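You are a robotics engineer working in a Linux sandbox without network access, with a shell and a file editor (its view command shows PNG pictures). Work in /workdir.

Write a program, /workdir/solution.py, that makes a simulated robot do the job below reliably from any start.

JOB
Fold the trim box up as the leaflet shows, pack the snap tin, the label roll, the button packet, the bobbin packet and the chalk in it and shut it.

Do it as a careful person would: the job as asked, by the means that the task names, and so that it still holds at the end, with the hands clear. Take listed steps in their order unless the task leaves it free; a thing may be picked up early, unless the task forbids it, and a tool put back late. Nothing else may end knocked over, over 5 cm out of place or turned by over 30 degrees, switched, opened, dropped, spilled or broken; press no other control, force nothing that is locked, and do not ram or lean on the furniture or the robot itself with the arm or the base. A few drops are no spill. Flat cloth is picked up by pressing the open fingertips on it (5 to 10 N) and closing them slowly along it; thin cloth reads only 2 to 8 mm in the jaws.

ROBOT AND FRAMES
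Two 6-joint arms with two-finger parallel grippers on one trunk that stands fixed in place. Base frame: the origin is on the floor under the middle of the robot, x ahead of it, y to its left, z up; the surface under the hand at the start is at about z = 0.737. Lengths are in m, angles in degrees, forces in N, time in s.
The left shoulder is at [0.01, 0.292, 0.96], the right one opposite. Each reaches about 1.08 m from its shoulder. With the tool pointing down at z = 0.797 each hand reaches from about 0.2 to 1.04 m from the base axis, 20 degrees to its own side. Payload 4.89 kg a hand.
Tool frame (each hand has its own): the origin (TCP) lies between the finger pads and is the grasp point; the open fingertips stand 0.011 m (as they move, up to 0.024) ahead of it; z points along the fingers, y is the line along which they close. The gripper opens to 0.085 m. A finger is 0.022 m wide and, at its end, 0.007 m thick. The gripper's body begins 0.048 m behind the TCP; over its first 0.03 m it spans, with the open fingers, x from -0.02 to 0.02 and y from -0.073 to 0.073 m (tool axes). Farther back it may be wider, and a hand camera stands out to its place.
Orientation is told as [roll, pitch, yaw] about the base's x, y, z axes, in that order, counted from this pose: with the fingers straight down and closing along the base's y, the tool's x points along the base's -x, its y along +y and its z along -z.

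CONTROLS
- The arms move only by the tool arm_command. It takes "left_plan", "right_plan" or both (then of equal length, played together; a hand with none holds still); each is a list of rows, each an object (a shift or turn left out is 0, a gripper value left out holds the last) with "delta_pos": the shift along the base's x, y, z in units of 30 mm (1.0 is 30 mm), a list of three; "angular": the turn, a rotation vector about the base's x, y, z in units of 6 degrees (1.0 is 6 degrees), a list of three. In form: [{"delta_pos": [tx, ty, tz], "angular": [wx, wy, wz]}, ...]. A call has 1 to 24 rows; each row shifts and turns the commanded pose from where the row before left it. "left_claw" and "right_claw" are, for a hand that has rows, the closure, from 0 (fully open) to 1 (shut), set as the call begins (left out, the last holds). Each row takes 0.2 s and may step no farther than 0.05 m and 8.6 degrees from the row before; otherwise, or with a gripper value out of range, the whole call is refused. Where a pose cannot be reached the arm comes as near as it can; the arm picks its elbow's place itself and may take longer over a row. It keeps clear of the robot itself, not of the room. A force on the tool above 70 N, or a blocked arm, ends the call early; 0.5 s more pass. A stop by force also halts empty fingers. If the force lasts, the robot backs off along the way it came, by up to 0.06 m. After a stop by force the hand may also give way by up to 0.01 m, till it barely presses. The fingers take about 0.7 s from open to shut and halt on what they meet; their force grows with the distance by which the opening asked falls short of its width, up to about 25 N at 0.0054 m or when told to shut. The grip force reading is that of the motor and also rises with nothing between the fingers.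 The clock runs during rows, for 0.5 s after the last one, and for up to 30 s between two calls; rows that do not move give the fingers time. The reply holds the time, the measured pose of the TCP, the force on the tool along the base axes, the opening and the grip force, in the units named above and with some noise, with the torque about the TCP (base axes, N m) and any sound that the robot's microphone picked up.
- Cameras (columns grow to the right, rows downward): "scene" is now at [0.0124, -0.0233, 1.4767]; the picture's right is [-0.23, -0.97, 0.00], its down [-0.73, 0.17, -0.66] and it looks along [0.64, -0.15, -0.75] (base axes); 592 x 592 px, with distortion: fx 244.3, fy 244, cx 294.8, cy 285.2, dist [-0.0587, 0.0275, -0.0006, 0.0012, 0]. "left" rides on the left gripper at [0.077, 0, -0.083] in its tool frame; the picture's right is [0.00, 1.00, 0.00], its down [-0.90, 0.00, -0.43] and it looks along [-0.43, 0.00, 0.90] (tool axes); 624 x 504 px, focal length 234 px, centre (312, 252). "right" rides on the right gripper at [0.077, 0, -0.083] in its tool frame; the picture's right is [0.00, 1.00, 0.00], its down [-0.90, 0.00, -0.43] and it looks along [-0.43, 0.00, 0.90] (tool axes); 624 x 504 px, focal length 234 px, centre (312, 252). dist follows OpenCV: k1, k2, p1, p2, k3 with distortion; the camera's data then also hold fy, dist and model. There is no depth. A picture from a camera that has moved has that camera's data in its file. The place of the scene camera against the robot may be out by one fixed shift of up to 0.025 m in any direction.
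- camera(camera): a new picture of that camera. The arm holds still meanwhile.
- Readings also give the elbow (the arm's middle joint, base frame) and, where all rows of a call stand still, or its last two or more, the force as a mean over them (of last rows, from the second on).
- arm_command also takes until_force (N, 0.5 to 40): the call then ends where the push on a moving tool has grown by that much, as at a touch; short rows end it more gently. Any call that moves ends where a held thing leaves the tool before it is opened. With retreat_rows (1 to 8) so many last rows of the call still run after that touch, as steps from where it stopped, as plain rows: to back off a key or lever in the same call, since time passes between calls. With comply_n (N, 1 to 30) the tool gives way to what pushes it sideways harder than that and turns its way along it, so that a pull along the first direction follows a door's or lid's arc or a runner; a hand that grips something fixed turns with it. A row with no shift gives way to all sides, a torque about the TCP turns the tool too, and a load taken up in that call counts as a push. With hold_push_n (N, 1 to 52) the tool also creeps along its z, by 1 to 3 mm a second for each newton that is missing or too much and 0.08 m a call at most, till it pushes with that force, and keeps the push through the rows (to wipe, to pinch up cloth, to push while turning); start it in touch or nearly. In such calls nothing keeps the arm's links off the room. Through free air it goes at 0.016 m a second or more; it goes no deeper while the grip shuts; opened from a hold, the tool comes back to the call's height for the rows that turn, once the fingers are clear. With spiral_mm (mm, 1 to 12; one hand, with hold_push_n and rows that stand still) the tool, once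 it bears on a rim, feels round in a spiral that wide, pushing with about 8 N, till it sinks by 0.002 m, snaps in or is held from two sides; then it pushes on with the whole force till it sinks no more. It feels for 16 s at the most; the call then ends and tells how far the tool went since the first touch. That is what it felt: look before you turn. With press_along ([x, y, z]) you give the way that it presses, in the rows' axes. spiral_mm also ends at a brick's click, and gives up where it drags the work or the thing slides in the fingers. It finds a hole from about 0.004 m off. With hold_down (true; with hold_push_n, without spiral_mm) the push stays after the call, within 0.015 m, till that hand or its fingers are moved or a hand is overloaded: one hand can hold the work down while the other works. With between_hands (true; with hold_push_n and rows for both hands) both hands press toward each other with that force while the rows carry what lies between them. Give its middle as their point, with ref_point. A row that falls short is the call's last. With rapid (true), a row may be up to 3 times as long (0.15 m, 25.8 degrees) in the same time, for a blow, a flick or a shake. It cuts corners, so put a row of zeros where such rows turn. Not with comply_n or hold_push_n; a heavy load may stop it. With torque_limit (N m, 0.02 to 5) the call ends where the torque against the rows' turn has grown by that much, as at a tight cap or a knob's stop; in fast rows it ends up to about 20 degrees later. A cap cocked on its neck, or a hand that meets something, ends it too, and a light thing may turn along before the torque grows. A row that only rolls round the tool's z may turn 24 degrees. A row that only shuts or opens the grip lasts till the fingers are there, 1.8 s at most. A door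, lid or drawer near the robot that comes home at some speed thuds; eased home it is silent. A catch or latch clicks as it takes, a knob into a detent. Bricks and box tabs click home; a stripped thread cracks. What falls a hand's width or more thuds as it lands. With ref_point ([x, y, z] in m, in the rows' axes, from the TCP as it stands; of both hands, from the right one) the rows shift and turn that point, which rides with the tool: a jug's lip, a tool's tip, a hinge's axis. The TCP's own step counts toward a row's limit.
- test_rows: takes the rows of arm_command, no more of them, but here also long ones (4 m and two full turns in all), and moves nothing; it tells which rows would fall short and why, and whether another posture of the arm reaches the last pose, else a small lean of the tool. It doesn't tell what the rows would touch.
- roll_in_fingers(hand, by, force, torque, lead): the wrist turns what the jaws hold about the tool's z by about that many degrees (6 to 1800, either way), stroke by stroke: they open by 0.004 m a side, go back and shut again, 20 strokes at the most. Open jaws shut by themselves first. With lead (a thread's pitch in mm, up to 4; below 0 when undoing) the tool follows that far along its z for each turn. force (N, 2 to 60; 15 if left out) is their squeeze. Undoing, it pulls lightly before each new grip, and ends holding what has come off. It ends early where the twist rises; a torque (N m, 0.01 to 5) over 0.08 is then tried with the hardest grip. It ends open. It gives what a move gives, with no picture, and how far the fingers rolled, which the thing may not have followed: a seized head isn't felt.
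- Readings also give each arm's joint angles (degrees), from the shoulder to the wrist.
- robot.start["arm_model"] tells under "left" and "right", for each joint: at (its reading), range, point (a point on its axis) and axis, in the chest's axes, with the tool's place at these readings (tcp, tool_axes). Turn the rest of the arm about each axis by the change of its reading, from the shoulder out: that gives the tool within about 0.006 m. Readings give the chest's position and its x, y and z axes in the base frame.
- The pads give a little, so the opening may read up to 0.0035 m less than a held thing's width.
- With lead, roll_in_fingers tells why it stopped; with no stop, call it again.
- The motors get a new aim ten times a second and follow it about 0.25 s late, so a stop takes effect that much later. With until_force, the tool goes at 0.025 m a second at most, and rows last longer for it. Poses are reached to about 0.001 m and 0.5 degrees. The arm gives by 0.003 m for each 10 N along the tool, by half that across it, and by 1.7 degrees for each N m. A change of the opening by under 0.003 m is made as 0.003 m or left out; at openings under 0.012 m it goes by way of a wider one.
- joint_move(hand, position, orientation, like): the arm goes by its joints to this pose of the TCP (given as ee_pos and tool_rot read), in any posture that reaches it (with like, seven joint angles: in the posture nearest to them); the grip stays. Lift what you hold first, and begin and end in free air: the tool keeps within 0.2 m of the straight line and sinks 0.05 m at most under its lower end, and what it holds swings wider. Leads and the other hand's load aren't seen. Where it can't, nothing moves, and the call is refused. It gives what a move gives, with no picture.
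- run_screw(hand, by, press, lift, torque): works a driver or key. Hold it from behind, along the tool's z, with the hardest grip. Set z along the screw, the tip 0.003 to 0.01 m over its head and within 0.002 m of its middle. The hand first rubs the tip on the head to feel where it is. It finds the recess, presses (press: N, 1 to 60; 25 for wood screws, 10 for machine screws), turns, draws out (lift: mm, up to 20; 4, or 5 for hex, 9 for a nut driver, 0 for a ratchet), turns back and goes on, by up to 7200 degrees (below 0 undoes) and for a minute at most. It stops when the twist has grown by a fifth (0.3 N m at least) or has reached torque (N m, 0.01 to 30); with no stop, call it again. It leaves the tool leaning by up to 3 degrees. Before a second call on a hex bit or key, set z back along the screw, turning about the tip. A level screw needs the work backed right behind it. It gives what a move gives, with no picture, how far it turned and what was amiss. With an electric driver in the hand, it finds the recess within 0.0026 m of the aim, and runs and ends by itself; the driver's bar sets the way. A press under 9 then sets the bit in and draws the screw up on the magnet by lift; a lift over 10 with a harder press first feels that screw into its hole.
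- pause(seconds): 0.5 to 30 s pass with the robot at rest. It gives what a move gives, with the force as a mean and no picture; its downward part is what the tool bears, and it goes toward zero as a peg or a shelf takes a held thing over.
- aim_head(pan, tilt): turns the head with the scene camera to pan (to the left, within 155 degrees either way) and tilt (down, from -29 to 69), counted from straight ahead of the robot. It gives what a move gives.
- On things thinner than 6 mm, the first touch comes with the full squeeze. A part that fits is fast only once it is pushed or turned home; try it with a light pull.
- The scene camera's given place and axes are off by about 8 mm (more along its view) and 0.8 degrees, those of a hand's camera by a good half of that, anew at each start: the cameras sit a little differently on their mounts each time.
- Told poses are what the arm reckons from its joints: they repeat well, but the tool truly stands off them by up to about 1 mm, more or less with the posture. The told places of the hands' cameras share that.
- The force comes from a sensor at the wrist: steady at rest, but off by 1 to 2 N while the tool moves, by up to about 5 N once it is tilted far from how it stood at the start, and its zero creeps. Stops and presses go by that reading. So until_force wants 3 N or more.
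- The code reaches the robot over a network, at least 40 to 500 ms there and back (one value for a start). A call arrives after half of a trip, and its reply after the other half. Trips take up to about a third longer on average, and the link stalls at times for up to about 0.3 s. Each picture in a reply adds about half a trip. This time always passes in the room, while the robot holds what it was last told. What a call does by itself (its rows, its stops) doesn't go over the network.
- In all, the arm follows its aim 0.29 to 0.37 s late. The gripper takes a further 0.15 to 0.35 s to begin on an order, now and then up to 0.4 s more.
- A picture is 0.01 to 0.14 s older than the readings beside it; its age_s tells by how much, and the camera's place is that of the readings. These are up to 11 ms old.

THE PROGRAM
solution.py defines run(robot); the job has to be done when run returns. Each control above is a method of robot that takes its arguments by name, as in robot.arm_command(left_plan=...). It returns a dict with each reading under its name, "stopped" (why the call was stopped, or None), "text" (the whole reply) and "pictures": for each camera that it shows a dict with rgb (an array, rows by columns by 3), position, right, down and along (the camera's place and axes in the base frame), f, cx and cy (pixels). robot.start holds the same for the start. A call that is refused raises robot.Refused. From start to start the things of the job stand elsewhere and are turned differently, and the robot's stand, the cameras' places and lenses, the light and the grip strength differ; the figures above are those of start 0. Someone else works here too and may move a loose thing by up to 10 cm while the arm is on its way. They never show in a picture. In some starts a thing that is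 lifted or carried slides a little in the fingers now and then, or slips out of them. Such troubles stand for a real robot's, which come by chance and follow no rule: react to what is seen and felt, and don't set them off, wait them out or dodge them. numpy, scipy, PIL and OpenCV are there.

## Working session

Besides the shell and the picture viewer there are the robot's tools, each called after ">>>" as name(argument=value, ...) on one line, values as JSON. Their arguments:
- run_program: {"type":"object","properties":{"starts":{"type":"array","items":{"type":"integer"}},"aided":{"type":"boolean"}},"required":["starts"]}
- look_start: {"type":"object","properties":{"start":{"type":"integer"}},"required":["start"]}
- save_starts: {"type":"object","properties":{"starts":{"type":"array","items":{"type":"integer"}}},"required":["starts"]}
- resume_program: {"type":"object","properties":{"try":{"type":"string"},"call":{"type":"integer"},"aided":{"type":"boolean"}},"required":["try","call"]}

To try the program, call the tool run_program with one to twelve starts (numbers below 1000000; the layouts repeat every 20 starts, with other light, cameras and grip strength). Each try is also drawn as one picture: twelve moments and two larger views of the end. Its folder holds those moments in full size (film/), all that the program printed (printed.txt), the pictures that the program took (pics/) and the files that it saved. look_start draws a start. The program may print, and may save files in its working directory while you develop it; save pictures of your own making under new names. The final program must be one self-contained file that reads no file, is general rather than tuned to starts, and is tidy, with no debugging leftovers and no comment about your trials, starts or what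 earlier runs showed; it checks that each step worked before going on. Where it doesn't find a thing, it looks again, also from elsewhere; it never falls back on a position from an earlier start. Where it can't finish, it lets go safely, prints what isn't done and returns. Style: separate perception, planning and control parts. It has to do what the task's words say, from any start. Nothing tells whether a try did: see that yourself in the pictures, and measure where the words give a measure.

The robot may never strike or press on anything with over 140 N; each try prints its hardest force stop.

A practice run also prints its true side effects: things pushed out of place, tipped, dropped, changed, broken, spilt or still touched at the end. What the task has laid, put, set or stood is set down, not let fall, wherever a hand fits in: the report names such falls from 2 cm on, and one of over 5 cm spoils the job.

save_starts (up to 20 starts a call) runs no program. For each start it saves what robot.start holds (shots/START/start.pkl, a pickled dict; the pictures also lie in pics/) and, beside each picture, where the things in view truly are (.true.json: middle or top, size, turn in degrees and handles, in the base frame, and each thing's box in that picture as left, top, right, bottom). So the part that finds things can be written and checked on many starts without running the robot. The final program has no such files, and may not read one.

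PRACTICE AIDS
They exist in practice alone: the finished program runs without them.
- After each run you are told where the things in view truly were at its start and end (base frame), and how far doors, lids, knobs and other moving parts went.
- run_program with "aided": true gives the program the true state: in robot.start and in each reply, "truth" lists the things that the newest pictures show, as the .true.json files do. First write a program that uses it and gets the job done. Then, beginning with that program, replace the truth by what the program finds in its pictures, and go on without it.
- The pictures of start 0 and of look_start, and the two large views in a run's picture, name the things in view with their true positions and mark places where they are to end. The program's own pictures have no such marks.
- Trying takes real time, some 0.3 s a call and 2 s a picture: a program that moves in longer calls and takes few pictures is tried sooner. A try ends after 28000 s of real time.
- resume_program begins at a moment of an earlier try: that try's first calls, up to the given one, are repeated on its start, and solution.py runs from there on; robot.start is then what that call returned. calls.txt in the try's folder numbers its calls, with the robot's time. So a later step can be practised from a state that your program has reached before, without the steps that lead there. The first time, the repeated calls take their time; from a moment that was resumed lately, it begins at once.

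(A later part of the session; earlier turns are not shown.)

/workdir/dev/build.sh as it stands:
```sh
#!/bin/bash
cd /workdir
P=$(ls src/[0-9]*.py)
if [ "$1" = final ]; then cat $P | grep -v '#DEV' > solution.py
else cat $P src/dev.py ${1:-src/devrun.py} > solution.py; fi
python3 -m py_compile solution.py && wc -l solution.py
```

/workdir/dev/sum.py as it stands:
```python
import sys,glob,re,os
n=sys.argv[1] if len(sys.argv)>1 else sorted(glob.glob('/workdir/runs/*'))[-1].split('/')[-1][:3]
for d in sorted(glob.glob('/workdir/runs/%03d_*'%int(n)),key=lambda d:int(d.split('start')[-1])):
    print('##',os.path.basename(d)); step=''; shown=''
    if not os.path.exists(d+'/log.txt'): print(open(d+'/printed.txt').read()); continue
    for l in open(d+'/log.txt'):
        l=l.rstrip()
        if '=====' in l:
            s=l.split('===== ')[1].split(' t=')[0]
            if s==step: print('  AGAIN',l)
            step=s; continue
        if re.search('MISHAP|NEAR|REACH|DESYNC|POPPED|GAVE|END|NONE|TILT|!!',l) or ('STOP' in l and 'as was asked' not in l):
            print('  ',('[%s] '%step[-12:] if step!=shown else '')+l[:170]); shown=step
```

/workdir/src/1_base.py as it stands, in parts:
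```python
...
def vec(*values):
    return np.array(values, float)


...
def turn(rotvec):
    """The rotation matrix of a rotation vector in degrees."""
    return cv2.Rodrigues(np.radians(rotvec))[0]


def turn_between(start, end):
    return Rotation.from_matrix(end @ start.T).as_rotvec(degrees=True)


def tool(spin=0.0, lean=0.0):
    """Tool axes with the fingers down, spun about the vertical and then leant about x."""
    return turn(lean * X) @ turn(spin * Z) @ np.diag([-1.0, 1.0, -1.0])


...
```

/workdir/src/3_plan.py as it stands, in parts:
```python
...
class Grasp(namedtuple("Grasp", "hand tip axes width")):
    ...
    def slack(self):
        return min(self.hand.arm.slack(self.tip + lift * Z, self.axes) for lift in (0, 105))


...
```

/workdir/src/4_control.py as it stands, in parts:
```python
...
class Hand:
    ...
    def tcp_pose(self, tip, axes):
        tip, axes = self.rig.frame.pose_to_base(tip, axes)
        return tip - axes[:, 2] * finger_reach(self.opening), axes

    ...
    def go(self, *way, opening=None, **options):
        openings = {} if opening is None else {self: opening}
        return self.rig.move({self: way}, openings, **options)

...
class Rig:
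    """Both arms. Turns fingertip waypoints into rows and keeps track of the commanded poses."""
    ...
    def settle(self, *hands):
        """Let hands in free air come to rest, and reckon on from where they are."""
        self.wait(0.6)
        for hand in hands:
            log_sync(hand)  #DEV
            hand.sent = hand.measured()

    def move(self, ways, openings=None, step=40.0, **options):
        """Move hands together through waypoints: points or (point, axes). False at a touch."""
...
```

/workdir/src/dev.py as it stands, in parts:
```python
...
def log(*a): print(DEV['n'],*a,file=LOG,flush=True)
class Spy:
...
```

>>> run_program(starts=[1,2,3,4,7,10,13,15], aided=true)

```text
start 1: the program ran to its end; ended at 817 s after 422 calls; force stops 0; side effects: none; picture: runs/044_start1/film.png
truly, at the start (base frame, m): trim box middle [0.811, -0.01, 0.743], turned 6.0 degrees; snap tin middle [0.791, -0.304, 0.751], turned -26.0 degrees; trim box inside top [0.811, -0.009, 0.745], turned 6.0 degrees; label roll middle [0.883, 0.436, 0.752], turned -41.0 degrees; button packet middle [0.896, -0.273, 0.752], turned 79.0 degrees; bobbin packet middle [0.99, -0.317, 0.752], turned -125.0 degrees; chalk middle [0.935, 0.339, 0.75], turned 171.0 degrees; trim box left front ear middle [0.707, -0.133, 0.743], turned to -0.0 degrees (shut 90.0, open 0.0); trim box left lid wing middle [0.685, 0.198, 0.743], turned to 0.0 degrees (shut 90.0, open 0.0); trim box left back ear middle [0.685, 0.088, 0.743], turned to 0.0 degrees (shut 90.0, open 0.0); trim box lid middle [0.79, 0.205, 0.743], turned to 0.0 degrees (shut 90.0, open 0.0); trim box inner wall middle [0.827, -0.175, 0.743], turned to 0.0 degrees (shut 90.0, open 0.0);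 trim box lid flap middle [0.78, 0.306, 0.743], turned to 0.0 degrees (shut 90.0, open 0.0); trim box wall top middle [0.825, -0.148, 0.743], turned to -0.0 degrees (shut 90.0, open 0.0); trim box front wall middle [0.822, -0.121, 0.743], turned to -0.0 degrees (shut 90.0, open 0.0); trim box back wall middle [0.8, 0.1, 0.743], turned to -0.0 degrees (shut 90.0, open 0.0)
truly, at the end (base frame, m): trim box middle [0.761, 0.0, 0.743], turned 0.0 degrees; snap tin middle [0.755, 0.049, 0.754], turned 44.0 degrees; trim box inside top [0.761, 0.001, 0.745], turned 0.0 degrees; label roll middle [0.705, 0.017, 0.755], turned -35.0 degrees; button packet middle [0.758, -0.027, 0.755], turned 91.0 degrees; bobbin packet middle [0.99, -0.317, 0.752], turned -125.0 degrees; chalk middle [0.774, 0.426, 0.75], turned 171.0 degrees; trim box lid flap middle [0.76, 0.248, 0.897], turned to 55.5 degrees (shut 90.0, open 0.0); trim box left lid wing middle [0.674, 0.177, 0.842], turned to 92.1 degrees (shut 90.0, open 0.0)
truly, parts that move: trim box left front ear turns from 90 (shut) to 0 (open) degrees: -0 at the start, -59.6 to 149.6 on the way, 89.6 at the end; trim box left lid wing turns from 90 (shut) to 0 (open) degrees: 0 at the start, 0 to 154.3 on the way, 92.1 at the end; trim box left back ear turns from 90 (shut) to 0 (open) degrees: 0 at the start, -59.5 to 155.8 on the way, 85.1 at the end; trim box lid turns from 90 (shut) to 0 (open) degrees: 0 at the start, -0.4 to 11.7 on the way, -0 at the end; trim box inner wall turns from 90 (shut) to 0 (open) degrees: 0 at the start, 0 to 109 on the way, 88.4 at the end; trim box lid flap turns from 90 (shut) to 0 (open) degrees: 0 at the start, 0 to 112.8 on the way, 55.5 at the end; trim box wall top turns from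 90 (shut) to 0 (open) degrees: -0 at the start, -0.1 to 97.6 on the way, 90.8 at the end; trim box front wall turns from 90 (shut) to 0 (open) degrees: -0 at the start, -0 to 89.9 on the way, 89.4 at the end
bobbin packet: the bobbin packet is not in the fingers
bobbin packet: the bobbin packet is not in the fingers
bobbin packet: the bobbin packet is not in the fingers
bobbin packet: the bobbin packet is not in the fingers
bobbin packet: the bobbin packet is not in the fingers
bobbin packet: the bobbin packet is not in the fingers
bobbin packet: the bobbin packet is not in the fingers
Stopped: the bobbin packet could not be packed. Not done: pack the things; shut the lid.

start 2: the program ran to its end; ended at 867 s after 431 calls; force stops 0; side effects: none; picture: runs/044_start2/film.png
truly, at the start (base frame, m): trim box middle [0.584, -0.109, 0.751], turned -20.0 degrees; snap tin middle [0.495, -0.381, 0.759], turned 94.0 degrees; trim box inside top [0.584, -0.107, 0.752], turned -20.0 degrees; label roll middle [0.668, 0.364, 0.759], turned -176.0 degrees; button packet middle [0.407, -0.339, 0.759], turned -57.0 degrees; bobbin packet middle [0.788, -0.352, 0.76], turned -9.0 degrees; chalk middle [0.895, 0.278, 0.758], turned 126.0 degrees; trim box left lid wing middle [0.559, 0.133, 0.751], turned to 0.0 degrees (shut 90.0, open 0.0); trim box left back ear middle [0.513, 0.034, 0.751], turned to 0.0 degrees (shut 90.0, open 0.0); trim box lid middle [0.657, 0.095, 0.751], turned to 0.0 degrees (shut 90.0, open 0.0); trim box back wall middle [0.621, -0.005, 0.751], turned to -0.0 degrees (shut 90.0, open 0.0); trim box lid flap middle [0.692, 0.189, 0.751], turned to 0.0 degrees (shut 90.0, open 0.0); trim box right front ear middle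 [0.654, -0.254, 0.751], turned to -0.0 degrees (shut 90.0, open 0.0); trim box left side middle [0.475, -0.069, 0.751], turned to 0.0 degrees (shut 90.0, open 0.0); trim box right lid wing middle [0.758, 0.062, 0.751], turned to 0.0 degrees (shut 90.0, open 0.0); trim box inner wall middle [0.527, -0.264, 0.751], turned to 0.0 degrees (shut 90.0, open 0.0)
truly, at the end (base frame, m): trim box middle [0.601, -0.1, 0.751], turned -2.0 degrees; snap tin middle [0.597, -0.051, 0.762], turned 163.0 degrees; trim box inside top [0.601, -0.098, 0.752], turned -2.0 degrees; label roll middle [0.548, -0.074, 0.762], turned -169.0 degrees; button packet middle [0.564, -0.136, 0.762], turned -92.0 degrees; bobbin packet middle [0.646, -0.096, 0.763], turned -1.0 degrees; chalk middle [0.808, -0.114, 0.758], turned 178.0 degrees; trim box wall top middle [0.599, -0.183, 0.799], turned to 91.0 degrees (shut 90.0, open 0.0); leaflet middle [0.954, -0.061, 0.882], turned -93.0 degrees; trim box right side middle [0.693, -0.103, 0.775], turned to 89.3 degrees (shut 90.0, open 0.0); trim box inner wall middle [0.599, -0.179, 0.775], turned to 88.2 degrees (shut 90.0, open 0.0); trim box front wall middle [0.598, -0.187, 0.775], turned to 89.4 degrees (shut 90.0, open 0.0); trim box right front ear middle [0.661, -0.185, 0.775], turned to 89.6 degrees (shut 90.0, open 0.0); trim box right lid wing middle [0.693, 0.075, 0.849], turned to 93.5 degrees (shut 90.0, open 0.0); trim box right back ear middle [0.669, -0.016, 0.775], turned to 85.1 degrees (shut 90.0, open 0.0); trim box left side middle [0.509, -0.097, 0.775], turned to 89.2 degrees (shut 90.0, open 0.0)
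truly, parts that move: trim box left lid wing turns from 90 (shut) to 0 (open) degrees: 0 at the start, 0 to 154.4 on the way, 92.2 at the end; trim box left back ear turns from 90 (shut) to 0 (open) degrees: 0 at the start, -59.8 to 155.2 on the way, 85.1 at the end; trim box lid turns from 90 (shut) to 0 (open) degrees: 0 at the start, -0.4 to 11.1 on the way, -0.1 at the end; trim box back wall turns from 90 (shut) to 0 (open) degrees: -0 at the start, -0.1 to 64.5 on the way, 39.1 at the end; trim box lid flap turns from 90 (shut) to 0 (open) degrees: 0 at the start, 0 to 115.2 on the way, 56.1 at the end; trim box right front ear turns from 90 (shut) to 0 (open) degrees: -0 at the start, -60 to 150.3 on the way, 89.6 at the end; trim box left side turns from 90 (shut) to 0 (open) degrees: 0 at the start, 0 to 154.9 on the way, 89.2 at the end; trim box right lid wing turns from 90 (shut) to 0 (open) degrees: 0 at the start, 0 to 156.7 on the way, 93.5 at the end
chalk: the fingers met something beside the chalk
chalk: the fingers met something beside the chalk
chalk: the chalk is not in the fingers
chalk: the fingers met something beside the chalk
chalk: the fingers met something beside the chalk
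chalk: the chalk slipped out of the fingers
Stopped: the chalk could not be packed. Not done: pack the things; shut the lid.

start 3: the program ran to its end; ended at 760 s after 383 calls; force stops 0; side effects: none; picture: runs/044_start3/film.png
truly, at the start (base frame, m): trim box middle [0.746, 0.084, 0.745], turned 16.0 degrees; snap tin middle [0.662, -0.219, 0.753], turned -177.0 degrees; trim box inside top [0.745, 0.086, 0.747], turned 16.0 degrees; label roll middle [0.99, 0.493, 0.754], turned 82.0 degrees; button packet middle [0.737, -0.271, 0.754], turned -180.0 degrees; bobbin packet middle [0.884, -0.197, 0.754], turned -143.0 degrees; chalk middle [0.773, 0.522, 0.752], turned -161.0 degrees; trim box lid flap middle [0.656, 0.389, 0.745], turned to 0.0 degrees (shut 90.0, open 0.0); trim box left lid wing middle [0.583, 0.265, 0.745], turned to 0.0 degrees (shut 90.0, open 0.0); trim box lid middle [0.685, 0.292, 0.745], turned to 0.0 degrees (shut 90.0, open 0.0); trim box left front ear middle [0.666, -0.056, 0.745], turned to -0.0 degrees (shut 90.0, open 0.0); trim box right lid wing middle [0.785, 0.324, 0.745], turned to 0.0 degrees (shut 90.0, open 0.0); trim box left back ear middle [0.604, 0.157, 0.745], turned to 0.0 degrees (shut 90.0, open 0.0); trim box back wall middle [0.714, 0.19, 0.745], turned to -0.0 degrees (shut 90.0, open 0.0); trim box inner wall middle [0.792, -0.074, 0.745], turned to 0.0 degrees (shut 90.0, open 0.0); trim box left side middle [0.635, 0.052, 0.745], turned to 0.0 degrees (shut 90.0, open 0.0)
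truly, at the end (base frame, m): trim box middle [0.715, 0.075, 0.745], turned 2.0 degrees; snap tin middle [0.709, 0.125, 0.756], turned -103.0 degrees; trim box inside top [0.715, 0.077, 0.747], turned 2.0 degrees; label roll middle [0.99, 0.493, 0.754], turned 82.0 degrees; button packet middle [0.737, -0.271, 0.754], turned -180.0 degrees; bobbin packet middle [0.884, -0.197, 0.754], turned -143.0 degrees; chalk middle [0.773, 0.522, 0.752], turned -161.0 degrees; trim box lid flap middle [0.709, 0.322, 0.9], turned to 55.4 degrees (shut 90.0, open 0.0); trim box left lid wing middle [0.625, 0.25, 0.844], turned to 92.7 degrees (shut 90.0, open 0.0); trim box lid middle [0.71, 0.262, 0.828], turned to 1.4 degrees (shut 90.0, open 0.0)
truly, parts that move: trim box lid flap turns from 90 (shut) to 0 (open) degrees: 0 at the start, 0 to 113.3 on the way, 55.4 at the end; trim box left lid wing turns from 90 (shut) to 0 (open) degrees: 0 at the start, 0 to 155.4 on the way, 92.7 at the end; trim box lid turns from 90 (shut) to 0 (open) degrees: 0 at the start, -0.1 to 13.7 on the way, 1.4 at the end; trim box left front ear turns from 90 (shut) to 0 (open) degrees: -0 at the start, -61.3 to 150.7 on the way, 89.6 at the end; trim box right lid wing turns from 90 (shut) to 0 (open) degrees: 0 at the start, 0 to 158.2 on the way, 94.4 at the end; trim box left back ear turns from 90 (shut) to 0 (open) degrees: 0 at the start, -61.3 to 155.6 on the way, 85 at the end; trim box back wall turns from 90 (shut) to 0 (open) degrees: -0 at the start, -0.1 to 38.6 on the way, 38.6 at the end; trim box inner wall turns from 90 (shut) to 0 (open) degrees: 0 at the start, 0 to 108.9 on the way, 88.3 at the end
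label roll: the label roll is not in the fingers
label roll: the label roll is not in the fingers
label roll: the label roll is not in the fingers
label roll: the label roll is not in the fingers
label roll: the label roll is not in the fingers
label roll: the label roll is not in the fingers
label roll: the label roll is not in the fingers
Stopped: the label roll could not be packed. Not done: pack the things; shut the lid.

start 4: the program ran to its end; ended at 807 s after 456 calls; force stops 0; side effects: none; picture: runs/044_start4/film.png
truly, at the start (base frame, m): trim box middle [0.799, -0.03, 0.741], turned 21.0 degrees; snap tin middle [0.858, -0.3, 0.749], turned 144.0 degrees; trim box inside top [0.798, -0.028, 0.743], turned 21.0 degrees; label roll middle [0.913, 0.305, 0.75], turned 174.0 degrees; button packet middle [0.645, -0.339, 0.75], turned -87.0 degrees; bobbin packet middle [0.696, -0.429, 0.75], turned 174.0 degrees; chalk middle [0.918, 0.427, 0.748], turned 164.0 degrees; trim box left front ear middle [0.732, -0.176, 0.741], turned to -0.0 degrees (shut 90.0, open 0.0); trim box left lid wing middle [0.622, 0.137, 0.741], turned to 0.0 degrees (shut 90.0, open 0.0); trim box lid flap middle [0.685, 0.266, 0.741], turned to 0.0 degrees (shut 90.0, open 0.0); trim box lid middle [0.721, 0.172, 0.741], turned to 0.0 degrees (shut 90.0, open 0.0); trim box inner wall middle [0.858, -0.184, 0.741], turned to 0.0 degrees (shut 90.0, open 0.0); trim box left back ear middle [0.652, 0.032, 0.741], turned to 0.0 degrees (shut 90.0, open 0.0); trim box wall top middle [0.849, -0.159, 0.741], turned to -0.0 degrees (shut 90.0, open 0.0); trim box front wall middle [0.839, -0.133, 0.741], turned to -0.0 degrees (shut 90.0, open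 0.0); trim box back wall middle [0.759, 0.074, 0.741], turned to -0.0 degrees (shut 90.0, open 0.0)
truly, at the end (base frame, m): 
truly, parts that move: trim box left front ear turns from 90 (shut) to 0 (open) degrees: -0 at the start, -60.5 to 147.5 on the way, 89.6 at the end; trim box left lid wing turns from 90 (shut) to 0 (open) degrees: 0 at the start, 0 to 155 on the way, 92.4 at the end; trim box lid flap turns from 90 (shut) to 0 (open) degrees: 0 at the start, 0 to 118.8 on the way, 87.1 at the end; trim box lid turns from 90 (shut) to 0 (open) degrees: 0 at the start, -0.1 to 93 on the way, 93 at the end; trim box inner wall turns from 90 (shut) to 0 (open) degrees: 0 at the start, 0 to 108.9 on the way, 87.9 at the end; trim box left back ear turns from 90 (shut) to 0 (open) degrees: 0 at the start, -60.5 to 155.8 on the way, 89.5 at the end; trim box wall top turns from 90 (shut) to 0 (open) degrees: -0 at the start, -0.1 to 98 on the way, 91.3 at the end; trim box front wall turns from 90 (shut) to 0 (open) degrees: -0 at the start, -0 to 89.9 on the way, 89.4 at the end
label roll: the label roll is not where it was set down
chalk: the chalk is not in the fingers
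The box is folded, packed and shut.

start 7: the program ran to its end; ended at 319 s after 185 calls; force stops 0; side effects: none; picture: runs/044_start7/film.png
truly, at the start (base frame, m): trim box middle [0.639, 0.173, 0.737], turned -155.0 degrees; snap tin middle [0.958, -0.143, 0.745], turned -52.0 degrees; trim box inside top [0.64, 0.171, 0.738], turned -155.0 degrees; label roll middle [0.519, 0.434, 0.745], turned -126.0 degrees; button packet middle [0.873, -0.2, 0.745], turned 67.0 degrees; bobbin packet middle [0.735, -0.333, 0.746], turned -171.0 degrees; chalk middle [0.658, 0.47, 0.744], turned 10.0 degrees; trim box right lid wing middle [0.634, -0.071, 0.737], turned to 0.0 degrees (shut 90.0, open 0.0); trim box inner wall middle [0.57, 0.323, 0.737], turned to 0.0 degrees (shut 90.0, open 0.0); trim box wall top middle [0.582, 0.298, 0.737], turned to -0.0 degrees (shut 90.0, open 0.0); trim box front wall middle [0.593, 0.273, 0.737], turned to -0.0 degrees (shut 90.0, open 0.0); trim box right front ear middle [0.487, 0.227, 0.737], turned to -0.0 degrees (shut 90.0, open 0.0); trim box lid flap middle [0.771, -0.116, 0.737], turned to 0.0 degrees (shut 90.0, open 0.0); trim box right back ear middle [0.58, 0.024, 0.737], turned to 0.0 degrees (shut 90.0, open 0.0); trim box lid middle [0.729, -0.024, 0.737], turned to 0.0 degrees (shut 90.0, open 0.0); trim box left front ear middle [0.697, 0.323, 0.737], turned to -0.0 degrees (shut 90.0, open 0.0)
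truly, at the end (base frame, m): trim box middle [0.657, 0.098, 0.737], turned -175.0 degrees; snap tin middle [0.958, -0.143, 0.745], turned -52.0 degrees; trim box inside top [0.658, 0.097, 0.738], turned -175.0 degrees; label roll middle [0.519, 0.434, 0.745], turned -126.0 degrees; button packet middle [0.895, -0.265, 0.745], turned 67.0 degrees; bobbin packet middle [0.735, -0.333, 0.746], turned -171.0 degrees; chalk middle [0.658, 0.47, 0.744], turned 10.0 degrees
truly, parts that move: trim box right lid wing turns from 90 (shut) to 0 (open) degrees: 0 at the start, 0 to 0 on the way, 0 at the end; trim box inner wall turns from 90 (shut) to 0 (open) degrees: 0 at the start, 0 to 124.6 on the way, 72.7 at the end; trim box wall top turns from 90 (shut) to 0 (open) degrees: -0 at the start, -0.1 to 58.1 on the way, 30.7 at the end; trim box front wall turns from 90 (shut) to 0 (open) degrees: -0 at the start, -0 to 90.7 on the way, 52 at the end; trim box right front ear turns from 90 (shut) to 0 (open) degrees: -0 at the start, -57.6 to 150.9 on the way, 85.7 at the end; trim box lid flap turns from 90 (shut) to 0 (open) degrees: 0 at the start, 0 to 0.1 on the way, 0 at the end; trim box right back ear turns from 90 (shut) to 0 (open) degrees: 0 at the start, -57.6 to 0.1 on the way, -30.7 at the end; trim box lid turns from 90 (shut) to 0 (open) degrees: 0 at the start, -0.1 to 0 on the way, 0 at the end
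roll the front wall over and lock it: the box is not where it was
Stopped: the box was lost from view. Not done: roll the front wall over and lock it; fold in the back ears; fold up the lid's wings; fold up the lid's flap; raise the back wall; pack the things; shut the lid.

start 10: the program ran to its end; ended at 785 s after 461 calls; force stops 1, the hardest at 74 N; side effects: none; picture: runs/044_start10/film.png
truly, at the start (base frame, m): trim box middle [0.623, 0.198, 0.74], turned 174.0 degrees; snap tin middle [0.839, -0.234, 0.748], turned -1.0 degrees; trim box inside top [0.623, 0.196, 0.742], turned 174.0 degrees; label roll middle [0.611, 0.542, 0.749], turned 78.0 degrees; button packet middle [0.762, -0.264, 0.749], turned -56.0 degrees; bobbin packet middle [0.526, -0.207, 0.749], turned 146.0 degrees; chalk middle [0.489, 0.429, 0.747], turned -63.0 degrees; trim box right front ear middle [0.519, 0.321, 0.74], turned to -0.0 degrees (shut 90.0, open 0.0); trim box lid flap middle [0.592, -0.118, 0.74], turned to 0.0 degrees (shut 90.0, open 0.0); trim box right side middle [0.508, 0.209, 0.74], turned to 0.0 degrees (shut 90.0, open 0.0); trim box front wall middle [0.634, 0.308, 0.74], turned to -0.0 degrees (shut 90.0, open 0.0); trim box wall top middle [0.637, 0.335, 0.74], turned to -0.0 degrees (shut 90.0, open 0.0); trim box inner wall middle [0.639, 0.362, 0.74], turned to 0.0 degrees (shut 90.0, open 0.0); trim box left lid wing middle [0.706, -0.031, 0.74], turned to 0.0 degrees (shut 90.0, open 0.0); trim box lid middle [0.602, -0.017, 0.74], turned to 0.0 degrees (shut 90.0, open 0.0); trim box right lid wing middle [0.496, -0.01, 0.74], turned to 0.0 degrees (shut 90.0, open 0.0)
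truly, at the end (base frame, m): trim box middle [0.627, 0.101, 0.74], turned -176.0 degrees; snap tin middle [0.623, 0.053, 0.751], turned -69.0 degrees; trim box inside top [0.627, 0.099, 0.742], turned -176.0 degrees; label roll middle [0.571, 0.075, 0.752], turned 76.0 degrees; button packet middle [0.832, 0.079, 0.749], turned 4.0 degrees; bobbin packet middle [0.579, -0.325, 0.749], turned 146.0 degrees; chalk middle [0.502, 0.476, 0.747], turned -62.0 degrees; trim box lid flap middle [0.644, -0.145, 0.895], turned to 55.4 degrees (shut 90.0, open 0.0); trim box wall top middle [0.621, 0.184, 0.788], turned to 90.3 degrees (shut 90.0, open 0.0)
truly, parts that move: trim box right front ear turns from 90 (shut) to 0 (open) degrees: -0 at the start, -62.4 to 149.7 on the way, 89.6 at the end; trim box lid flap turns from 90 (shut) to 0 (open) degrees: 0 at the start, 0 to 116.2 on the way, 55.4 at the end; trim box right side turns from 90 (shut) to 0 (open) degrees: 0 at the start, 0 to 155.7 on the way, 89.2 at the end; trim box front wall turns from 90 (shut) to 0 (open) degrees: -0 at the start, -0 to 89.9 on the way, 89.4 at the end; trim box wall top turns from 90 (shut) to 0 (open) degrees: -0 at the start, -0.1 to 97.9 on the way, 90.3 at the end; trim box inner wall turns from 90 (shut) to 0 (open) degrees: 0 at the start, 0 to 108.9 on the way, 88.9 at the end; trim box left lid wing turns from 90 (shut) to 0 (open) degrees: 0 at the start, 0 to 157.5 on the way, 93.9 at the end; trim box lid turns from 90 (shut) to 0 (open) degrees: 0 at the start, -0.1 to 13.9 on the way, 1.7 at the end
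chalk: the fingers met something beside the chalk
button packet: the button packet is not where it was set down
button packet: the fingers met something beside the button packet
button packet: the button packet is not in the fingers
button packet: the fingers met something beside the button packet
button packet: the button packet is not in the fingers
button packet: the button packet is not in the fingers
button packet: the fingers met something beside the button packet
Stopped: the button packet could not be packed. Not done: pack the things; shut the lid.

start 13: the program ran to its end; ended at 330 s after 185 calls; force stops 0; side effects: none; picture: runs/044_start13/film.png
truly, at the start (base frame, m): trim box middle [0.837, 0.064, 0.734], turned 180.0 degrees; snap tin middle [0.715, -0.384, 0.742], turned 55.0 degrees; trim box inside top [0.837, 0.063, 0.736], turned 180.0 degrees; label roll middle [0.783, 0.359, 0.743], turned -140.0 degrees; button packet middle [0.844, -0.384, 0.743], turned -141.0 degrees; bobbin packet middle [0.622, -0.471, 0.743], turned 2.0 degrees; chalk middle [0.671, 0.259, 0.741], turned 54.0 degrees; trim box right front ear middle [0.722, 0.177, 0.734], turned to -0.0 degrees (shut 90.0, open 0.0); trim box right lid wing middle [0.731, -0.155, 0.734], turned to 0.0 degrees (shut 90.0, open 0.0); trim box right side middle [0.721, 0.064, 0.734], turned to 0.0 degrees (shut 90.0, open 0.0); trim box lid flap middle [0.836, -0.253, 0.734], turned to 0.0 degrees (shut 90.0, open 0.0); trim box front wall middle [0.837, 0.175, 0.734], turned to -0.0 degrees (shut 90.0, open 0.0); trim box wall top middle [0.837, 0.202, 0.734], turned to -0.0 degrees (shut 90.0, open 0.0); trim box inner wall middle [0.837, 0.229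, 0.734], turned to 0.0 degrees (shut 90.0, open 0.0); trim box right back ear middle [0.721, -0.046, 0.734], turned to 0.0 degrees (shut 90.0, open 0.0); trim box lid middle [0.837, -0.152, 0.734], turned to 0.0 degrees (shut 90.0, open 0.0)
truly, at the end (base frame, m): trim box middle [0.741, 0.073, 0.734], turned -179.0 degrees; snap tin middle [0.715, -0.384, 0.742], turned 55.0 degrees; trim box inside top [0.741, 0.071, 0.736], turned -179.0 degrees; label roll middle [0.783, 0.359, 0.743], turned -140.0 degrees; button packet middle [0.844, -0.384, 0.743], turned -141.0 degrees; bobbin packet middle [0.622, -0.471, 0.743], turned 2.0 degrees; chalk middle [0.67, 0.349, 0.741], turned 54.0 degrees
truly, parts that move: trim box right front ear turns from 90 (shut) to 0 (open) degrees: -0 at the start, -59.8 to 149 on the way, 85.7 at the end; trim box right lid wing turns from 90 (shut) to 0 (open) degrees: 0 at the start, 0 to 0.1 on the way, 0.1 at the end; trim box right side turns from 90 (shut) to 0 (open) degrees: 0 at the start, 0 to 154.9 on the way, 87.9 at the end; trim box lid flap turns from 90 (shut) to 0 (open) degrees: 0 at the start, 0 to 0.1 on the way, 0 at the end; trim box front wall turns from 90 (shut) to 0 (open) degrees: -0 at the start, -0 to 90.7 on the way, 52 at the end; trim box wall top turns from 90 (shut) to 0 (open) degrees: -0 at the start, -0.1 to 58.3 on the way, 31.3 at the end; trim box inner wall turns from 90 (shut) to 0 (open) degrees: 0 at the start, 0 to 123.9 on the way, 72.2 at the end; trim box right back ear turns from 90 (shut) to 0 (open) degrees: 0 at the start, -59.8 to 0.1 on the way, -32.1 at the end
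roll the front wall over and lock it: the box is not where it was
Stopped: the box was lost from view. Not done: roll the front wall over and lock it; fold in the back ears; fold up the lid's wings; fold up the lid's flap; raise the back wall; pack the things; shut the lid.

start 15: the program ran to its end; ended at 304 s after 176 calls; force stops 0; side effects: none; picture: runs/044_start15/film.png
truly, at the start (base frame, m): trim box middle [0.746, 0.106, 0.737], turned 172.0 degrees; snap tin middle [1.056, -0.324, 0.745], turned -14.0 degrees; trim box inside top [0.746, 0.104, 0.739], turned 172.0 degrees; label roll middle [0.702, 0.375, 0.746], turned 109.0 degrees; button packet middle [0.89, -0.279, 0.746], turned 1.0 degrees; bobbin packet middle [0.971, -0.13, 0.746], turned -168.0 degrees; chalk middle [0.967, 0.018, 0.744], turned -156.0 degrees; trim box right front ear middle [0.647, 0.234, 0.737], turned to -0.0 degrees (shut 90.0, open 0.0); trim box inner wall middle [0.769, 0.27, 0.737], turned to 0.0 degrees (shut 90.0, open 0.0); trim box wall top middle [0.765, 0.243, 0.737], turned to -0.0 degrees (shut 90.0, open 0.0); trim box front wall middle [0.761, 0.216, 0.737], turned to -0.0 degrees (shut 90.0, open 0.0); trim box right side middle [0.631, 0.122, 0.737], turned to 0.0 degrees (shut 90.0, open 0.0); trim box lid flap middle [0.701, -0.208, 0.737], turned to 0.0 degrees (shut 90.0, open 0.0); trim box left front ear middle [0.876, 0.201, 0.737], turned to -0.0 degrees (shut 90.0, open 0.0); trim box right lid wing middle [0.61, -0.096, 0.737], turned to 0.0 degrees (shut 90.0, open 0.0); trim box lid middle [0.715, -0.108, 0.737], turned to 0.0 degrees (shut 90.0, open 0.0)
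truly, at the end (base frame, m): trim box middle [0.777, 0.0, 0.737], turned 179.0 degrees; snap tin middle [1.056, -0.324, 0.745], turned -14.0 degrees; trim box inside top [0.777, -0.002, 0.739], turned 179.0 degrees; label roll middle [0.702, 0.375, 0.746], turned 109.0 degrees; button packet middle [0.895, -0.43, 0.746], turned 1.0 degrees; bobbin packet middle [0.776, -0.43, 0.746], turned -168.0 degrees; chalk middle [0.889, 0.334, 0.744], turned -156.0 degrees
truly, parts that move: trim box right front ear turns from 90 (shut) to 0 (open) degrees: -0 at the start, -62.1 to -0 on the way, -33.5 at the end; trim box inner wall turns from 90 (shut) to 0 (open) degrees: 0 at the start, 0 to 0.1 on the way, 0.1 at the end; trim box wall top turns from 90 (shut) to 0 (open) degrees: -0 at the start, -0.1 to -0 on the way, -0.1 at the end; trim box front wall turns from 90 (shut) to 0 (open) degrees: -0 at the start, -0 to -0 on the way, 0 at the end; trim box right side turns from 90 (shut) to 0 (open) degrees: 0 at the start, 0 to 155.6 on the way, 92.3 at the end; trim box lid flap turns from 90 (shut) to 0 (open) degrees: 0 at the start, 0 to 0 on the way, 0 at the end; trim box left front ear turns from 90 (shut) to 0 (open) degrees: -0 at the start, -0 to -0 on the way, 0 at the end; trim box right lid wing turns from 90 (shut) to 0 (open) degrees: 0 at the start, 0 to 0 on the way, 0 at the end
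fold up the sides: the finger is not on the table
fold up the sides: the finger is not on the table
fold up the sides: the finger is not on the table
fold up the sides: the finger is not on the table
Stopped: the step did not work in several tries. Not done: fold up the sides; fold in the front ears; roll the front wall over and lock it; fold in the back ears; fold up the lid's wings; fold up the lid's flap; raise the back wall; pack the things; shut the lid.
```

```bash
cd /workdir && python3 dev/sum.py
```

```text
## 044_start1
   [k the things] 349    DESYNC right [-27.5  31.9   0.7]
   352    DESYNC right [-25.5  28.6  69.3]
   353    DESYNC right [-25.8  28.7  69.6]
   354    DESYNC right [-25.7  28.8  69.6]
   354 MISHAP the bobbin packet is not in the fingers
   355    DESYNC right [-25.7  28.8  69.6]
   356    DESYNC right [-27.5  28.5  69.2]
   359    DESYNC right [-49.2  52.5  81.3]
   362    DESYNC right [-30.8  30.6 104.9]
   363    DESYNC right [-30.6  30.7 105.5]
   364    DESYNC right [-30.5  30.7 105.3]
   364 MISHAP the bobbin packet is not in the fingers
   365    DESYNC right [-30.6  30.7 105.3]
   366    DESYNC right [-31.9  30.6 104.3]
   369    DESYNC right [-59.6  57.1 116.1]
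   372    DESYNC right [-31.7  28.5 112.3]
   373    DESYNC right [-31.5  28.5 112.5]
   374    DESYNC right [-31.4  28.5 112.5]
   374 MISHAP the bobbin packet is not in the fingers
   375    DESYNC right [-31.4  28.5 112.5]
   376    DESYNC right [-32.6  29.1 104.3]
   379    DESYNC right [-47.1  38.2  88.9]
   382    DESYNC right [-29.5  22.5 109.7]
   383    DESYNC right [-29.9  22.6 109.7]
   384    DESYNC right [-29.8  22.6 109.6]
   384 MISHAP the bobbin packet is not in the fingers
   385    DESYNC right [-29.8  22.6 109.6]
   386    DESYNC right [-31.5  22.1 109.4]
   389    DESYNC right [-57.2  41.6 123.8]
   392    DESYNC right [-31.4  20.5 115.5]
   393    DESYNC right [-31.   20.3 116.1]
   394    DESYNC right [-30.8  20.4 116.2]
   394 MISHAP the bobbin packet is not in the fingers
   395    DESYNC right [-30.9  20.3 116.2]
   396    DESYNC right [-32.2  20.5 106.2]
   399    DESYNC right [-45.7  26.9  92.8]
   402    DESYNC right [-29.1  16.  111.3]
   403    DESYNC right [-28.7  16.2 112.3]
   404    DESYNC right [-28.6  16.2 112.2]
   404 MISHAP the bobbin packet is not in the fingers
   405    DESYNC right [-28.6  16.2 112.2]
   406    DESYNC right [-29.9  16.3 104.3]
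   409    DESYNC right [-46.3  23.2  96.8]
   412    DESYNC right [-28.5  13.5 112.3]
   413    DESYNC right [-28.   13.5 112.8]
   414    DESYNC right [-27.9  13.5 112.8]
   414 MISHAP the bobbin packet is not in the fingers
   415    DESYNC right [-28.   13.5 112.7]
   416    DESYNC right [-29.4  13.8 103.8]
   418 GAVE UP the bobbin packet could not be packed
   422 END t=816 cpu=10  lf=56 llw=92
## 044_start2
   [k the things] 358    DESYNC left [173.8  29.5  -0.7]
   359    DESYNC left [173.7  29.8  -0.4]
   360    DESYNC left [173.7  29.7  -0.3]
   361    DESYNC left [172.4  30.9 -19.5]
   364    DESYNC left [ 385.3 -561.6 -216.7]
   365    NEAR row 14 of 15 -81
   368    NEAR row 5 of 7 -68
   369    NEAR row 3 of 6 -71
   370 MISHAP the fingers met something beside the chalk
   370    NEAR row 0 of 4 -13
   373    NEAR row 1 of 21 -4
   374    DESYNC left [ 396.2 -560.2 -199.7]
   375    NEAR row 3 of 4 -68
   378    NEAR row 5 of 6 -69
   379    NEAR row 0 of 6 -69
   380 MISHAP the fingers met something beside the chalk
   380    NEAR row 0 of 4 -11
   383    NEAR row 0 of 21 -28
   385    NEAR row 2 of 3 -65
   388    NEAR row 5 of 6 -64
   389    NEAR row 0 of 6 -65
   390    NEAR row 0 of 4 -63
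   391 MISHAP the chalk is not in the fingers
   391    NEAR row 0 of 4 -63
   392    NEAR row 0 of 6 -57
   393    DESYNC right [-35.4 -34.1 103.4]
   395    NEAR row 2 of 21 -0
   396    DESYNC left [ 394.6 -554.8 -188. ]
   397    NEAR row 5 of 6 -63
   400    NEAR row 7 of 8 -55
   401    NEAR row 5 of 6 -55
   402 MISHAP the fingers met something beside the chalk
   402    NEAR row 0 of 4 -9
   405    NEAR row 2 of 20 -22
   406    DESYNC left [ 387.2 -542.7 -179.9]
   407    NEAR row 3 of 4 -51
   410    NEAR row 3 of 7 -50
   411    NEAR row 4 of 6 -48
   412 MISHAP the fingers met something beside the chalk
   412    NEAR row 0 of 4 -16
   415    NEAR row 1 of 19 -22
   417    NEAR row 2 of 3 -45
   420    NEAR row 4 of 6 -55
   421    NEAR row 3 of 6 -55
   422    NEAR row 0 of 4 -51
   423    NEAR row 1 of 15 -57
   424    DESYNC right [-18.  -18.4 126.9]
   424 MISHAP the chalk slipped out of the fingers
   425    DESYNC right [-18.1 -18.2 127. ]
   427 GAVE UP the chalk could not be packed
   428    DESYNC left [ 382.2 -535.  -163. ]
   428    DESYNC right [ 194.7  285.9 -122.5]
   431 END t=866 cpu=9  wt=91 rs=89 iw=88 fw=89 rfe=90 rlw=94 rbe=85 ls=89
## 044_start3
   [k the things] 310    DESYNC left [-20.5  -2.6   7.2]
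   313    DESYNC left [-15.8  -1.6  66.4]
   314    DESYNC left [-15.4  -1.5  65.8]
   315    DESYNC left [-15.3  -1.6  65.9]
   315 MISHAP the label roll is not in the fingers
   316    DESYNC left [-15.4  -1.5  65.9]
   317    DESYNC left [-16.8  -1.6  46.4]
   320    DESYNC left [-28.2  -2.9  55.1]
   323    DESYNC left [-19.2  -1.7  91.1]
   324    DESYNC left [-19.3  -1.6  91. ]
   325    DESYNC left [-19.1  -1.7  91.1]
   325 MISHAP the label roll is not in the fingers
   326    DESYNC left [-19.1  -1.6  91.1]
   327    DESYNC left [-20.7  -1.5  76.3]
   330    DESYNC left [-32.1  -3.5  74.6]
   333    DESYNC left [-21.   -1.9 103.2]
   334    DESYNC left [-21.5  -1.7 103.1]
   335    DESYNC left [-21.2  -1.7 103.2]
   335 MISHAP the label roll is not in the fingers
   336    DESYNC left [-21.3  -1.7 103.3]
   337    DESYNC left [-23.   -1.8  92.1]
   340    DESYNC left [-34.9  -2.   84. ]
   343    DESYNC left [-22.7  -2.4 106.6]
   344    DESYNC left [-22.1  -2.4 106.5]
   345    DESYNC left [-21.9  -2.3 106.2]
   345 MISHAP the label roll is not in the fingers
   346    DESYNC left [-21.9  -2.3 106.3]
   347    DESYNC left [-24.   -2.   96.6]
   350    DESYNC left [-32.   -3.5  77. ]
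   353    DESYNC left [-20.9  -2.1 102.9]
   354    DESYNC left [-21.   -1.9 102.7]
   355    DESYNC left [-20.8  -1.9 102.5]
   355 MISHAP the label roll is not in the fingers
   356    DESYNC left [-20.9  -1.9 102.5]
   357    DESYNC left [-22.8  -2.1  91.7]
   360    DESYNC left [-30.7  -3.1  73.9]
   363    DESYNC left [-20.3  -2.6 104.1]
   364    DESYNC left [-20.6  -2.1 103.5]
   365    DESYNC left [-20.4  -2.1 103.5]
   365 MISHAP the label roll is not in the fingers
   366    DESYNC left [-20.5  -2.1 103.5]
   367    DESYNC left [-23.1  -1.5  92. ]
   370    DESYNC left [-33.9  -3.1  83.1]
   373    DESYNC left [-18.9  -2.5  95.7]
   374    DESYNC left [-19.2  -2.5  95.8]
   375    DESYNC left [-19.   -2.5  95.8]
   375 MISHAP the label roll is not in the fingers
   376    DESYNC left [-19.1  -2.5  95.8]
   377    DESYNC left [-20.6  -2.1  78.6]
   379 GAVE UP the label roll could not be packed
   383 END t=759 cpu=8  lf=55 llw=93 l=1
## 044_start4
   [k the things] 317    DESYNC left [187.6   9.8  -0.5]
   318    DESYNC left [188.4  10.6  -0.7]
   319    DESYNC left [187.6  10.6  -0.1]
   320    DESYNC left [187.6  10.6  -0.1]
   321    DESYNC left [187.8  10.5  -0.4]
   323   things label :NONE
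   323 MISHAP the label roll is not where it was set down
   373 MISHAP the chalk is not in the fingers
   397    DESYNC left [169.8  74.9  -0.3]
   398    DESYNC left [169.5  75.2  -0.3]
   399    DESYNC left [169.4  75.2  -0.3]
   400    DESYNC left [167.5  75.6 -19.5]
   [shut the lid] 456 END t=807 cpu=10
## 044_start7
   [ and lock it] 161 MISHAP the box is not where it was
   183 GAVE UP the box was lost from view
   185 END t=319 cpu=5
## 044_start10
   [d the things] 49 MISHAP the fingers met something beside the chalk
   [k the things] 379    REACH 7
   381    DESYNC right [244.6 -58.9  -1. ]
   382    DESYNC right [244.3 -59.2   0.2]
   383    DESYNC right [244.6 -59.3  -0.8]
   384    DESYNC right [242.5 -60.4 -19.8]
   386   things button:NONE
   386 MISHAP the button packet is not where it was set down
   388    DESYNC right [ -1.6  -0.6 -16.7]
   391    DESYNC right [ 409.1  526.3 -203.8]
   392    NEAR row 15 of 16 -74
   395    NEAR row 6 of 7 -73
   396    NEAR row 0 of 6 -74
   397 MISHAP the fingers met something beside the button packet
   397    NEAR row 0 of 4 -2
   400    NEAR row 0 of 21 -13
   402    NEAR row 3 of 4 -72
   405    NEAR row 5 of 6 -70
   406    NEAR row 0 of 6 -68
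   407    NEAR row 0 of 4 -68
   408 MISHAP the button packet is not in the fingers
   408    NEAR row 0 of 4 -68
   409    NEAR row 0 of 6 -61
   410    DESYNC left [-45.2  43.8 106.8]
   413    DESYNC right [ 415.   525.3 -169. ]
   414    NEAR row 5 of 6 -67
   417    NEAR row 5 of 8 -63
   418    NEAR row 3 of 6 -64
   419 MISHAP the fingers met something beside the button packet
   419    NEAR row 0 of 4 -6
   422    NEAR row 1 of 19 -21
   423    DESYNC right [ 411.8  516.8 -165.8]
   424    NEAR row 3 of 4 -60
   427    NEAR row 4 of 7 -60
   428    NEAR row 5 of 6 -61
   429    NEAR row 0 of 4 -61
   430 MISHAP the button packet is not in the fingers
   430    NEAR row 0 of 4 -61
   431    NEAR row 0 of 7 -51
   432    STOP stopped in row 6 (left hand): the force on the tool passed its limit at 74 N (the readings are from after the  [ 13.   -8.6 -12.7]
   432    NEAR row 1 of 2 -7
   435    NEAR row 3 of 19 -14
   437    NEAR row 5 of 6 -54
   440    NEAR row 9 of 11 -55
   441    NEAR row 2 of 6 -52
   442    NEAR row 0 of 4 -50
   443 MISHAP the button packet is not in the fingers
   443    NEAR row 0 of 4 -53
   444    NEAR row 2 of 10 -53
   445    DESYNC left [-65.3  57.6 242.5]
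   448    DESYNC right [ 400.2  513.7 -120.5]
   449    NEAR row 11 of 12 -56
   452    NEAR row 5 of 12 -54
   453    NEAR row 0 of 6 -46
   454 MISHAP the fingers met something beside the button packet
   454    NEAR row 0 of 4 -6
   457 GAVE UP the button packet could not be packed
   457    NEAR row 0 of 18 -5
   461 END t=784 cpu=10  lf=55 wt=90
## 044_start13
   [ and lock it] 161 MISHAP the box is not where it was
   183 GAVE UP the box was lost from view
   185 END t=330 cpu=5
## 044_start15
   [d the things] 48    REACH 0
   49    DESYNC left [-5.7 -1.1  8. ]
   49    REACH 0
   50    DESYNC left [-5.8 -1.1  8.3]
   50    REACH 3
   51    DESYNC left [-6.7 -1.1  7.5]
   52    DESYNC left [-6.6 -1.3  7.2]
   53    DESYNC left [-6.8 -1.3  7.2]
   54    DESYNC left [-6.4 -1.   7.4]
   [up the sides] 110    DESYNC left [-5.7 -2.4 69.2]
   111    DESYNC left [-5.5 -2.5 70.1]
   112    DESYNC left [-5.9 -3.1 40. ]
   114    DESYNC left [-5.5 -2.4 39.9]
   117 MISHAP the finger is not on the table
  AGAIN 121 ===== fold up the sides t=217
   127    DESYNC left [-4.1 -1.7 68.8]
   128    DESYNC left [-4.3 -2.9 70.5]
   130    DESYNC left [ 96.5  42.  -43.6]
   130    DESYNC right [  -0.9 -169.9  -49.2]
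   133 MISHAP the finger is not on the table
  AGAIN 137 ===== fold up the sides t=239
   143    DESYNC left [-4.4 -2.5 69.4]
   144    DESYNC left [-4.1 -1.5 69.9]
   145    DESYNC left [-4.3 -1.4 27.6]
   147    DESYNC left [-4.3 -2.2 27.8]
   150 MISHAP the finger is not on the table
  AGAIN 154 ===== fold up the sides t=262
   160    DESYNC left [-4.4 -2.4 69.7]
   161    DESYNC left [-4.5 -2.2 70.8]
   163    DESYNC left [ 96.8  41.8 -43.7]
   163    DESYNC right [  -0.3 -169.   -49.7]
   166 MISHAP the finger is not on the table
   170 GAVE UP the step did not work in several tries
   176 END t=304 cpu=5
```

```bash
cd /workdir && python3 - <<'E'
s=open('dev/sum.py').read()
s=s.replace("step=''; shown=''","step=''; shown=''; last=''; cnt=0")
s=s.replace("            print('  ',('[%s]","            key=l.split()[1]\n            if key==last and key in('DESYNC','NEAR','REACH'): continue\n            last=key; cnt+=1\n            if cnt>8 and key not in('GAVE','END'): continue\n            print('  ',('[%s]")
open('dev/sum.py','w').write(s)
E
cat > /tmp/x.py <<'E'
def run(robot):
    robot=Spy(robot); rig=Rig(robot)
    rig.move({h:[vec(500,s*420,950)] for h,s in zip(rig.hands,(1,-1))}); rig.settle(*rig.hands)
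    first=True
    def ok(h,tip,axes):
        tcp,ax=h.tcp_pose(tip,axes); rows=[]; p,R=h.sent
        for q,Q in ((tcp-(tcp-h.arm.points[0])*vec(.2,.2,0),ax),(tcp,ax)):
            rows.append({"delta_pos":((q-p)/30).tolist(),"angular":(turn_between(R,Q)/6).tolist()}); p,R=q,Q
        return robot.test_rows(**{h.name+'_plan':rows})
    h=rig.left
    for x in (700,1000):
        o=ok(h,vec(x,300,760),tool()); log({k:v for k,v in o.items() if k not in('pictures','truth')})
    good=ok(h,vec(700,300,760),tool())['text']
    for y,z,axes in ((300,750,tool()),(300,860,tool()),(300,1000,tool()),(0,750,tool(90)),(0,850,tool(-90)),(450,750,tool()@turn(-24*Y)),(450,850,tool()@turn(-24*Y)),(450,750,tool()@turn(-36*Y)),(100,750,tool(0,-30)),(100,950,tool(0,37))):
        lo,hi=600,1300
        for _ in range(9):
            m=(lo+hi)/2; t=ok(h,vec(m,y,z),axes)['text']
            if t[:25]==good[:25]: lo=m
            else: hi=m; bad=t
        log(y,z,axes[:,2],'x',lo,'slack %.0f'%h.arm.slack(vec(lo,y,z)+axes[:,2]*11,axes),bad[:150])
    h.go(vec(800,300,800)); h.go(vec(960,300,800),vec(900,300,850),step=20); log(rig.reply['text'][:1500],h.tip)
E
dev/build.sh /tmp/x.py; grep -B6 -m1 DESYNC runs/044_start4/log.txt; grep -B6 -m1 DESYNC runs/044_start2/log.txt; grep goal runs/044_start15/log.txt
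```

```text
1854 solution.py
308   fit 104 0.04
308   box 703 26 1.0 err[1.4 1.  0.1 0.1]  back=41/37 lid=0/4 nbe=78/85 fw=97/93
308 pack label roll left 31.00634721711333
313   things label :2,0,0
316 gripped w49.6 l p[915.7 305.  739. ] f[-0.3  0.7 -0.7] 
316   route [217. 276.  70.] [217. 276.  70.] [205. 276.  70.] [205.  22.  70.] [-55.  22.  70.]
317    DESYNC left [187.6   9.8  -0.5] 
348   fit 129 0.00
348   box 604 -101 -1.5 err[ 2.4 -0.9  0.   0.4]  fbe=80/85
348 pack chalk left 67.43455371868048
353   things chalk:0,-1,0
356 gripped w48.1 l p[895.5 277.2 748.5] f[ 0.3  0.3 -1.2] 
356   route [282. 385.  70.] [282. 385.  70.] [205. 385.  70.] [205. -42.  70.] [ 32. -42.  70.]
358    DESYNC left [173.8  29.5  -0.7] 
30 goal 776 0 180.0 [ 58.3  48.4 109. ]
```

>>> resume_program(try="runs/044_start4", call=3)

```text
start 4: the program ran to its end; ended at 19 s after 97 calls; force stops 0; side effects: none; picture: runs/045_start4/film.png
truly, at the start (base frame, m): trim box middle [0.799, -0.03, 0.741], turned 21.0 degrees; snap tin middle [0.858, -0.3, 0.749], turned 144.0 degrees; trim box inside top [0.798, -0.028, 0.743], turned 21.0 degrees; label roll middle [0.913, 0.305, 0.75], turned 174.0 degrees; button packet middle [0.645, -0.339, 0.75], turned -87.0 degrees; bobbin packet middle [0.696, -0.429, 0.75], turned 174.0 degrees; chalk middle [0.918, 0.427, 0.748], turned 164.0 degrees; trim box left front ear middle [0.732, -0.176, 0.741], turned to -0.0 degrees (shut 90.0, open 0.0); trim box left lid wing middle [0.622, 0.137, 0.741], turned to 0.0 degrees (shut 90.0, open 0.0); trim box lid flap middle [0.685, 0.266, 0.741], turned to 0.0 degrees (shut 90.0, open 0.0); trim box lid middle [0.721, 0.172, 0.741], turned to 0.0 degrees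 (shut 90.0, open 0.0); trim box inner wall middle [0.858, -0.184, 0.741], turned to 0.0 degrees (shut 90.0, open 0.0); trim box left back ear middle [0.652, 0.032, 0.741], turned to 0.0 degrees (shut 90.0, open 0.0); trim box wall top middle [0.849, -0.159, 0.741], turned to -0.0 degrees (shut 90.0, open 0.0); trim box front wall middle [0.839, -0.133, 0.741], turned to -0.0 degrees (shut 90.0, open 0.0); trim box back wall middle [0.759, 0.074, 0.741], turned to -0.0 degrees (shut 90.0, open 0.0)
truly, at the end (base frame, m): trim box middle [0.799, -0.03, 0.741], turned 21.0 degrees; snap tin middle [0.858, -0.3, 0.749], turned 144.0 degrees; trim box inside top [0.798, -0.028, 0.743], turned 21.0 degrees; label roll middle [0.913, 0.305, 0.75], turned 174.0 degrees; button packet middle [0.645, -0.339, 0.75], turned -87.0 degrees; bobbin packet middle [0.696, -0.429, 0.75], turned 174.0 degrees; chalk middle [0.918, 0.427, 0.748], turned 164.0 degrees; trim box right lid wing middle [0.819, 0.213, 0.741], turned to 0.0 degrees (shut 90.0, open 0.0); trim box right back ear middle [0.867, 0.114, 0.741], turned to 0.0 degrees (shut 90.0, open 0.0); trim box lid flap middle [0.685, 0.266, 0.741], turned to 0.0 degrees (shut 90.0, open 0.0); trim box lid middle [0.721, 0.172, 0.741], turned to 0.0 degrees (shut 90.0, open 0.0); trim box back wall middle [0.759, 0.074, 0.741], turned to -0.0 degrees (shut 90.0, open 0.0); binding reel middle [1.105, 0.485, 0.752], turned -87.0 degrees; trim box right side middle [0.907, 0.012, 0.741], turned to 0.0 degrees (shut 90.0, open 0.0); trim box left lid wing middle [0.622, 0.137, 0.741], turned to 0.0 degrees (shut 90.0, open 0.0); leaflet middle [1.068, -0.036, 0.872], turned -81.0 degrees
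truly, parts that move: trim box left front ear turns from 90 (shut) to 0 (open) degrees: -0 at the start, -0 to -0 on the way, -0 at the end; trim box left lid wing turns from 90 (shut) to 0 (open) degrees: 0 at the start, 0 to 0 on the way, 0 at the end; trim box lid flap turns from 90 (shut) to 0 (open) degrees: 0 at the start, 0 to 0 on the way, 0 at the end; trim box lid turns from 90 (shut) to 0 (open) degrees: 0 at the start, 0 to 0 on the way, 0 at the end; trim box inner wall turns from 90 (shut) to 0 (open) degrees: 0 at the start, 0 to 0 on the way, 0 at the end; trim box left back ear turns from 90 (shut) to 0 (open) degrees: 0 at the start, 0 to 0 on the way, 0 at the end; trim box wall top turns from 90 (shut) to 0 (open) degrees: -0 at the start, -0 to -0 on the way, -0 at the end; trim box front wall turns from 90 (shut) to 0 (open) degrees: -0 at the start, -0 to -0 on the way, -0 at the end
```

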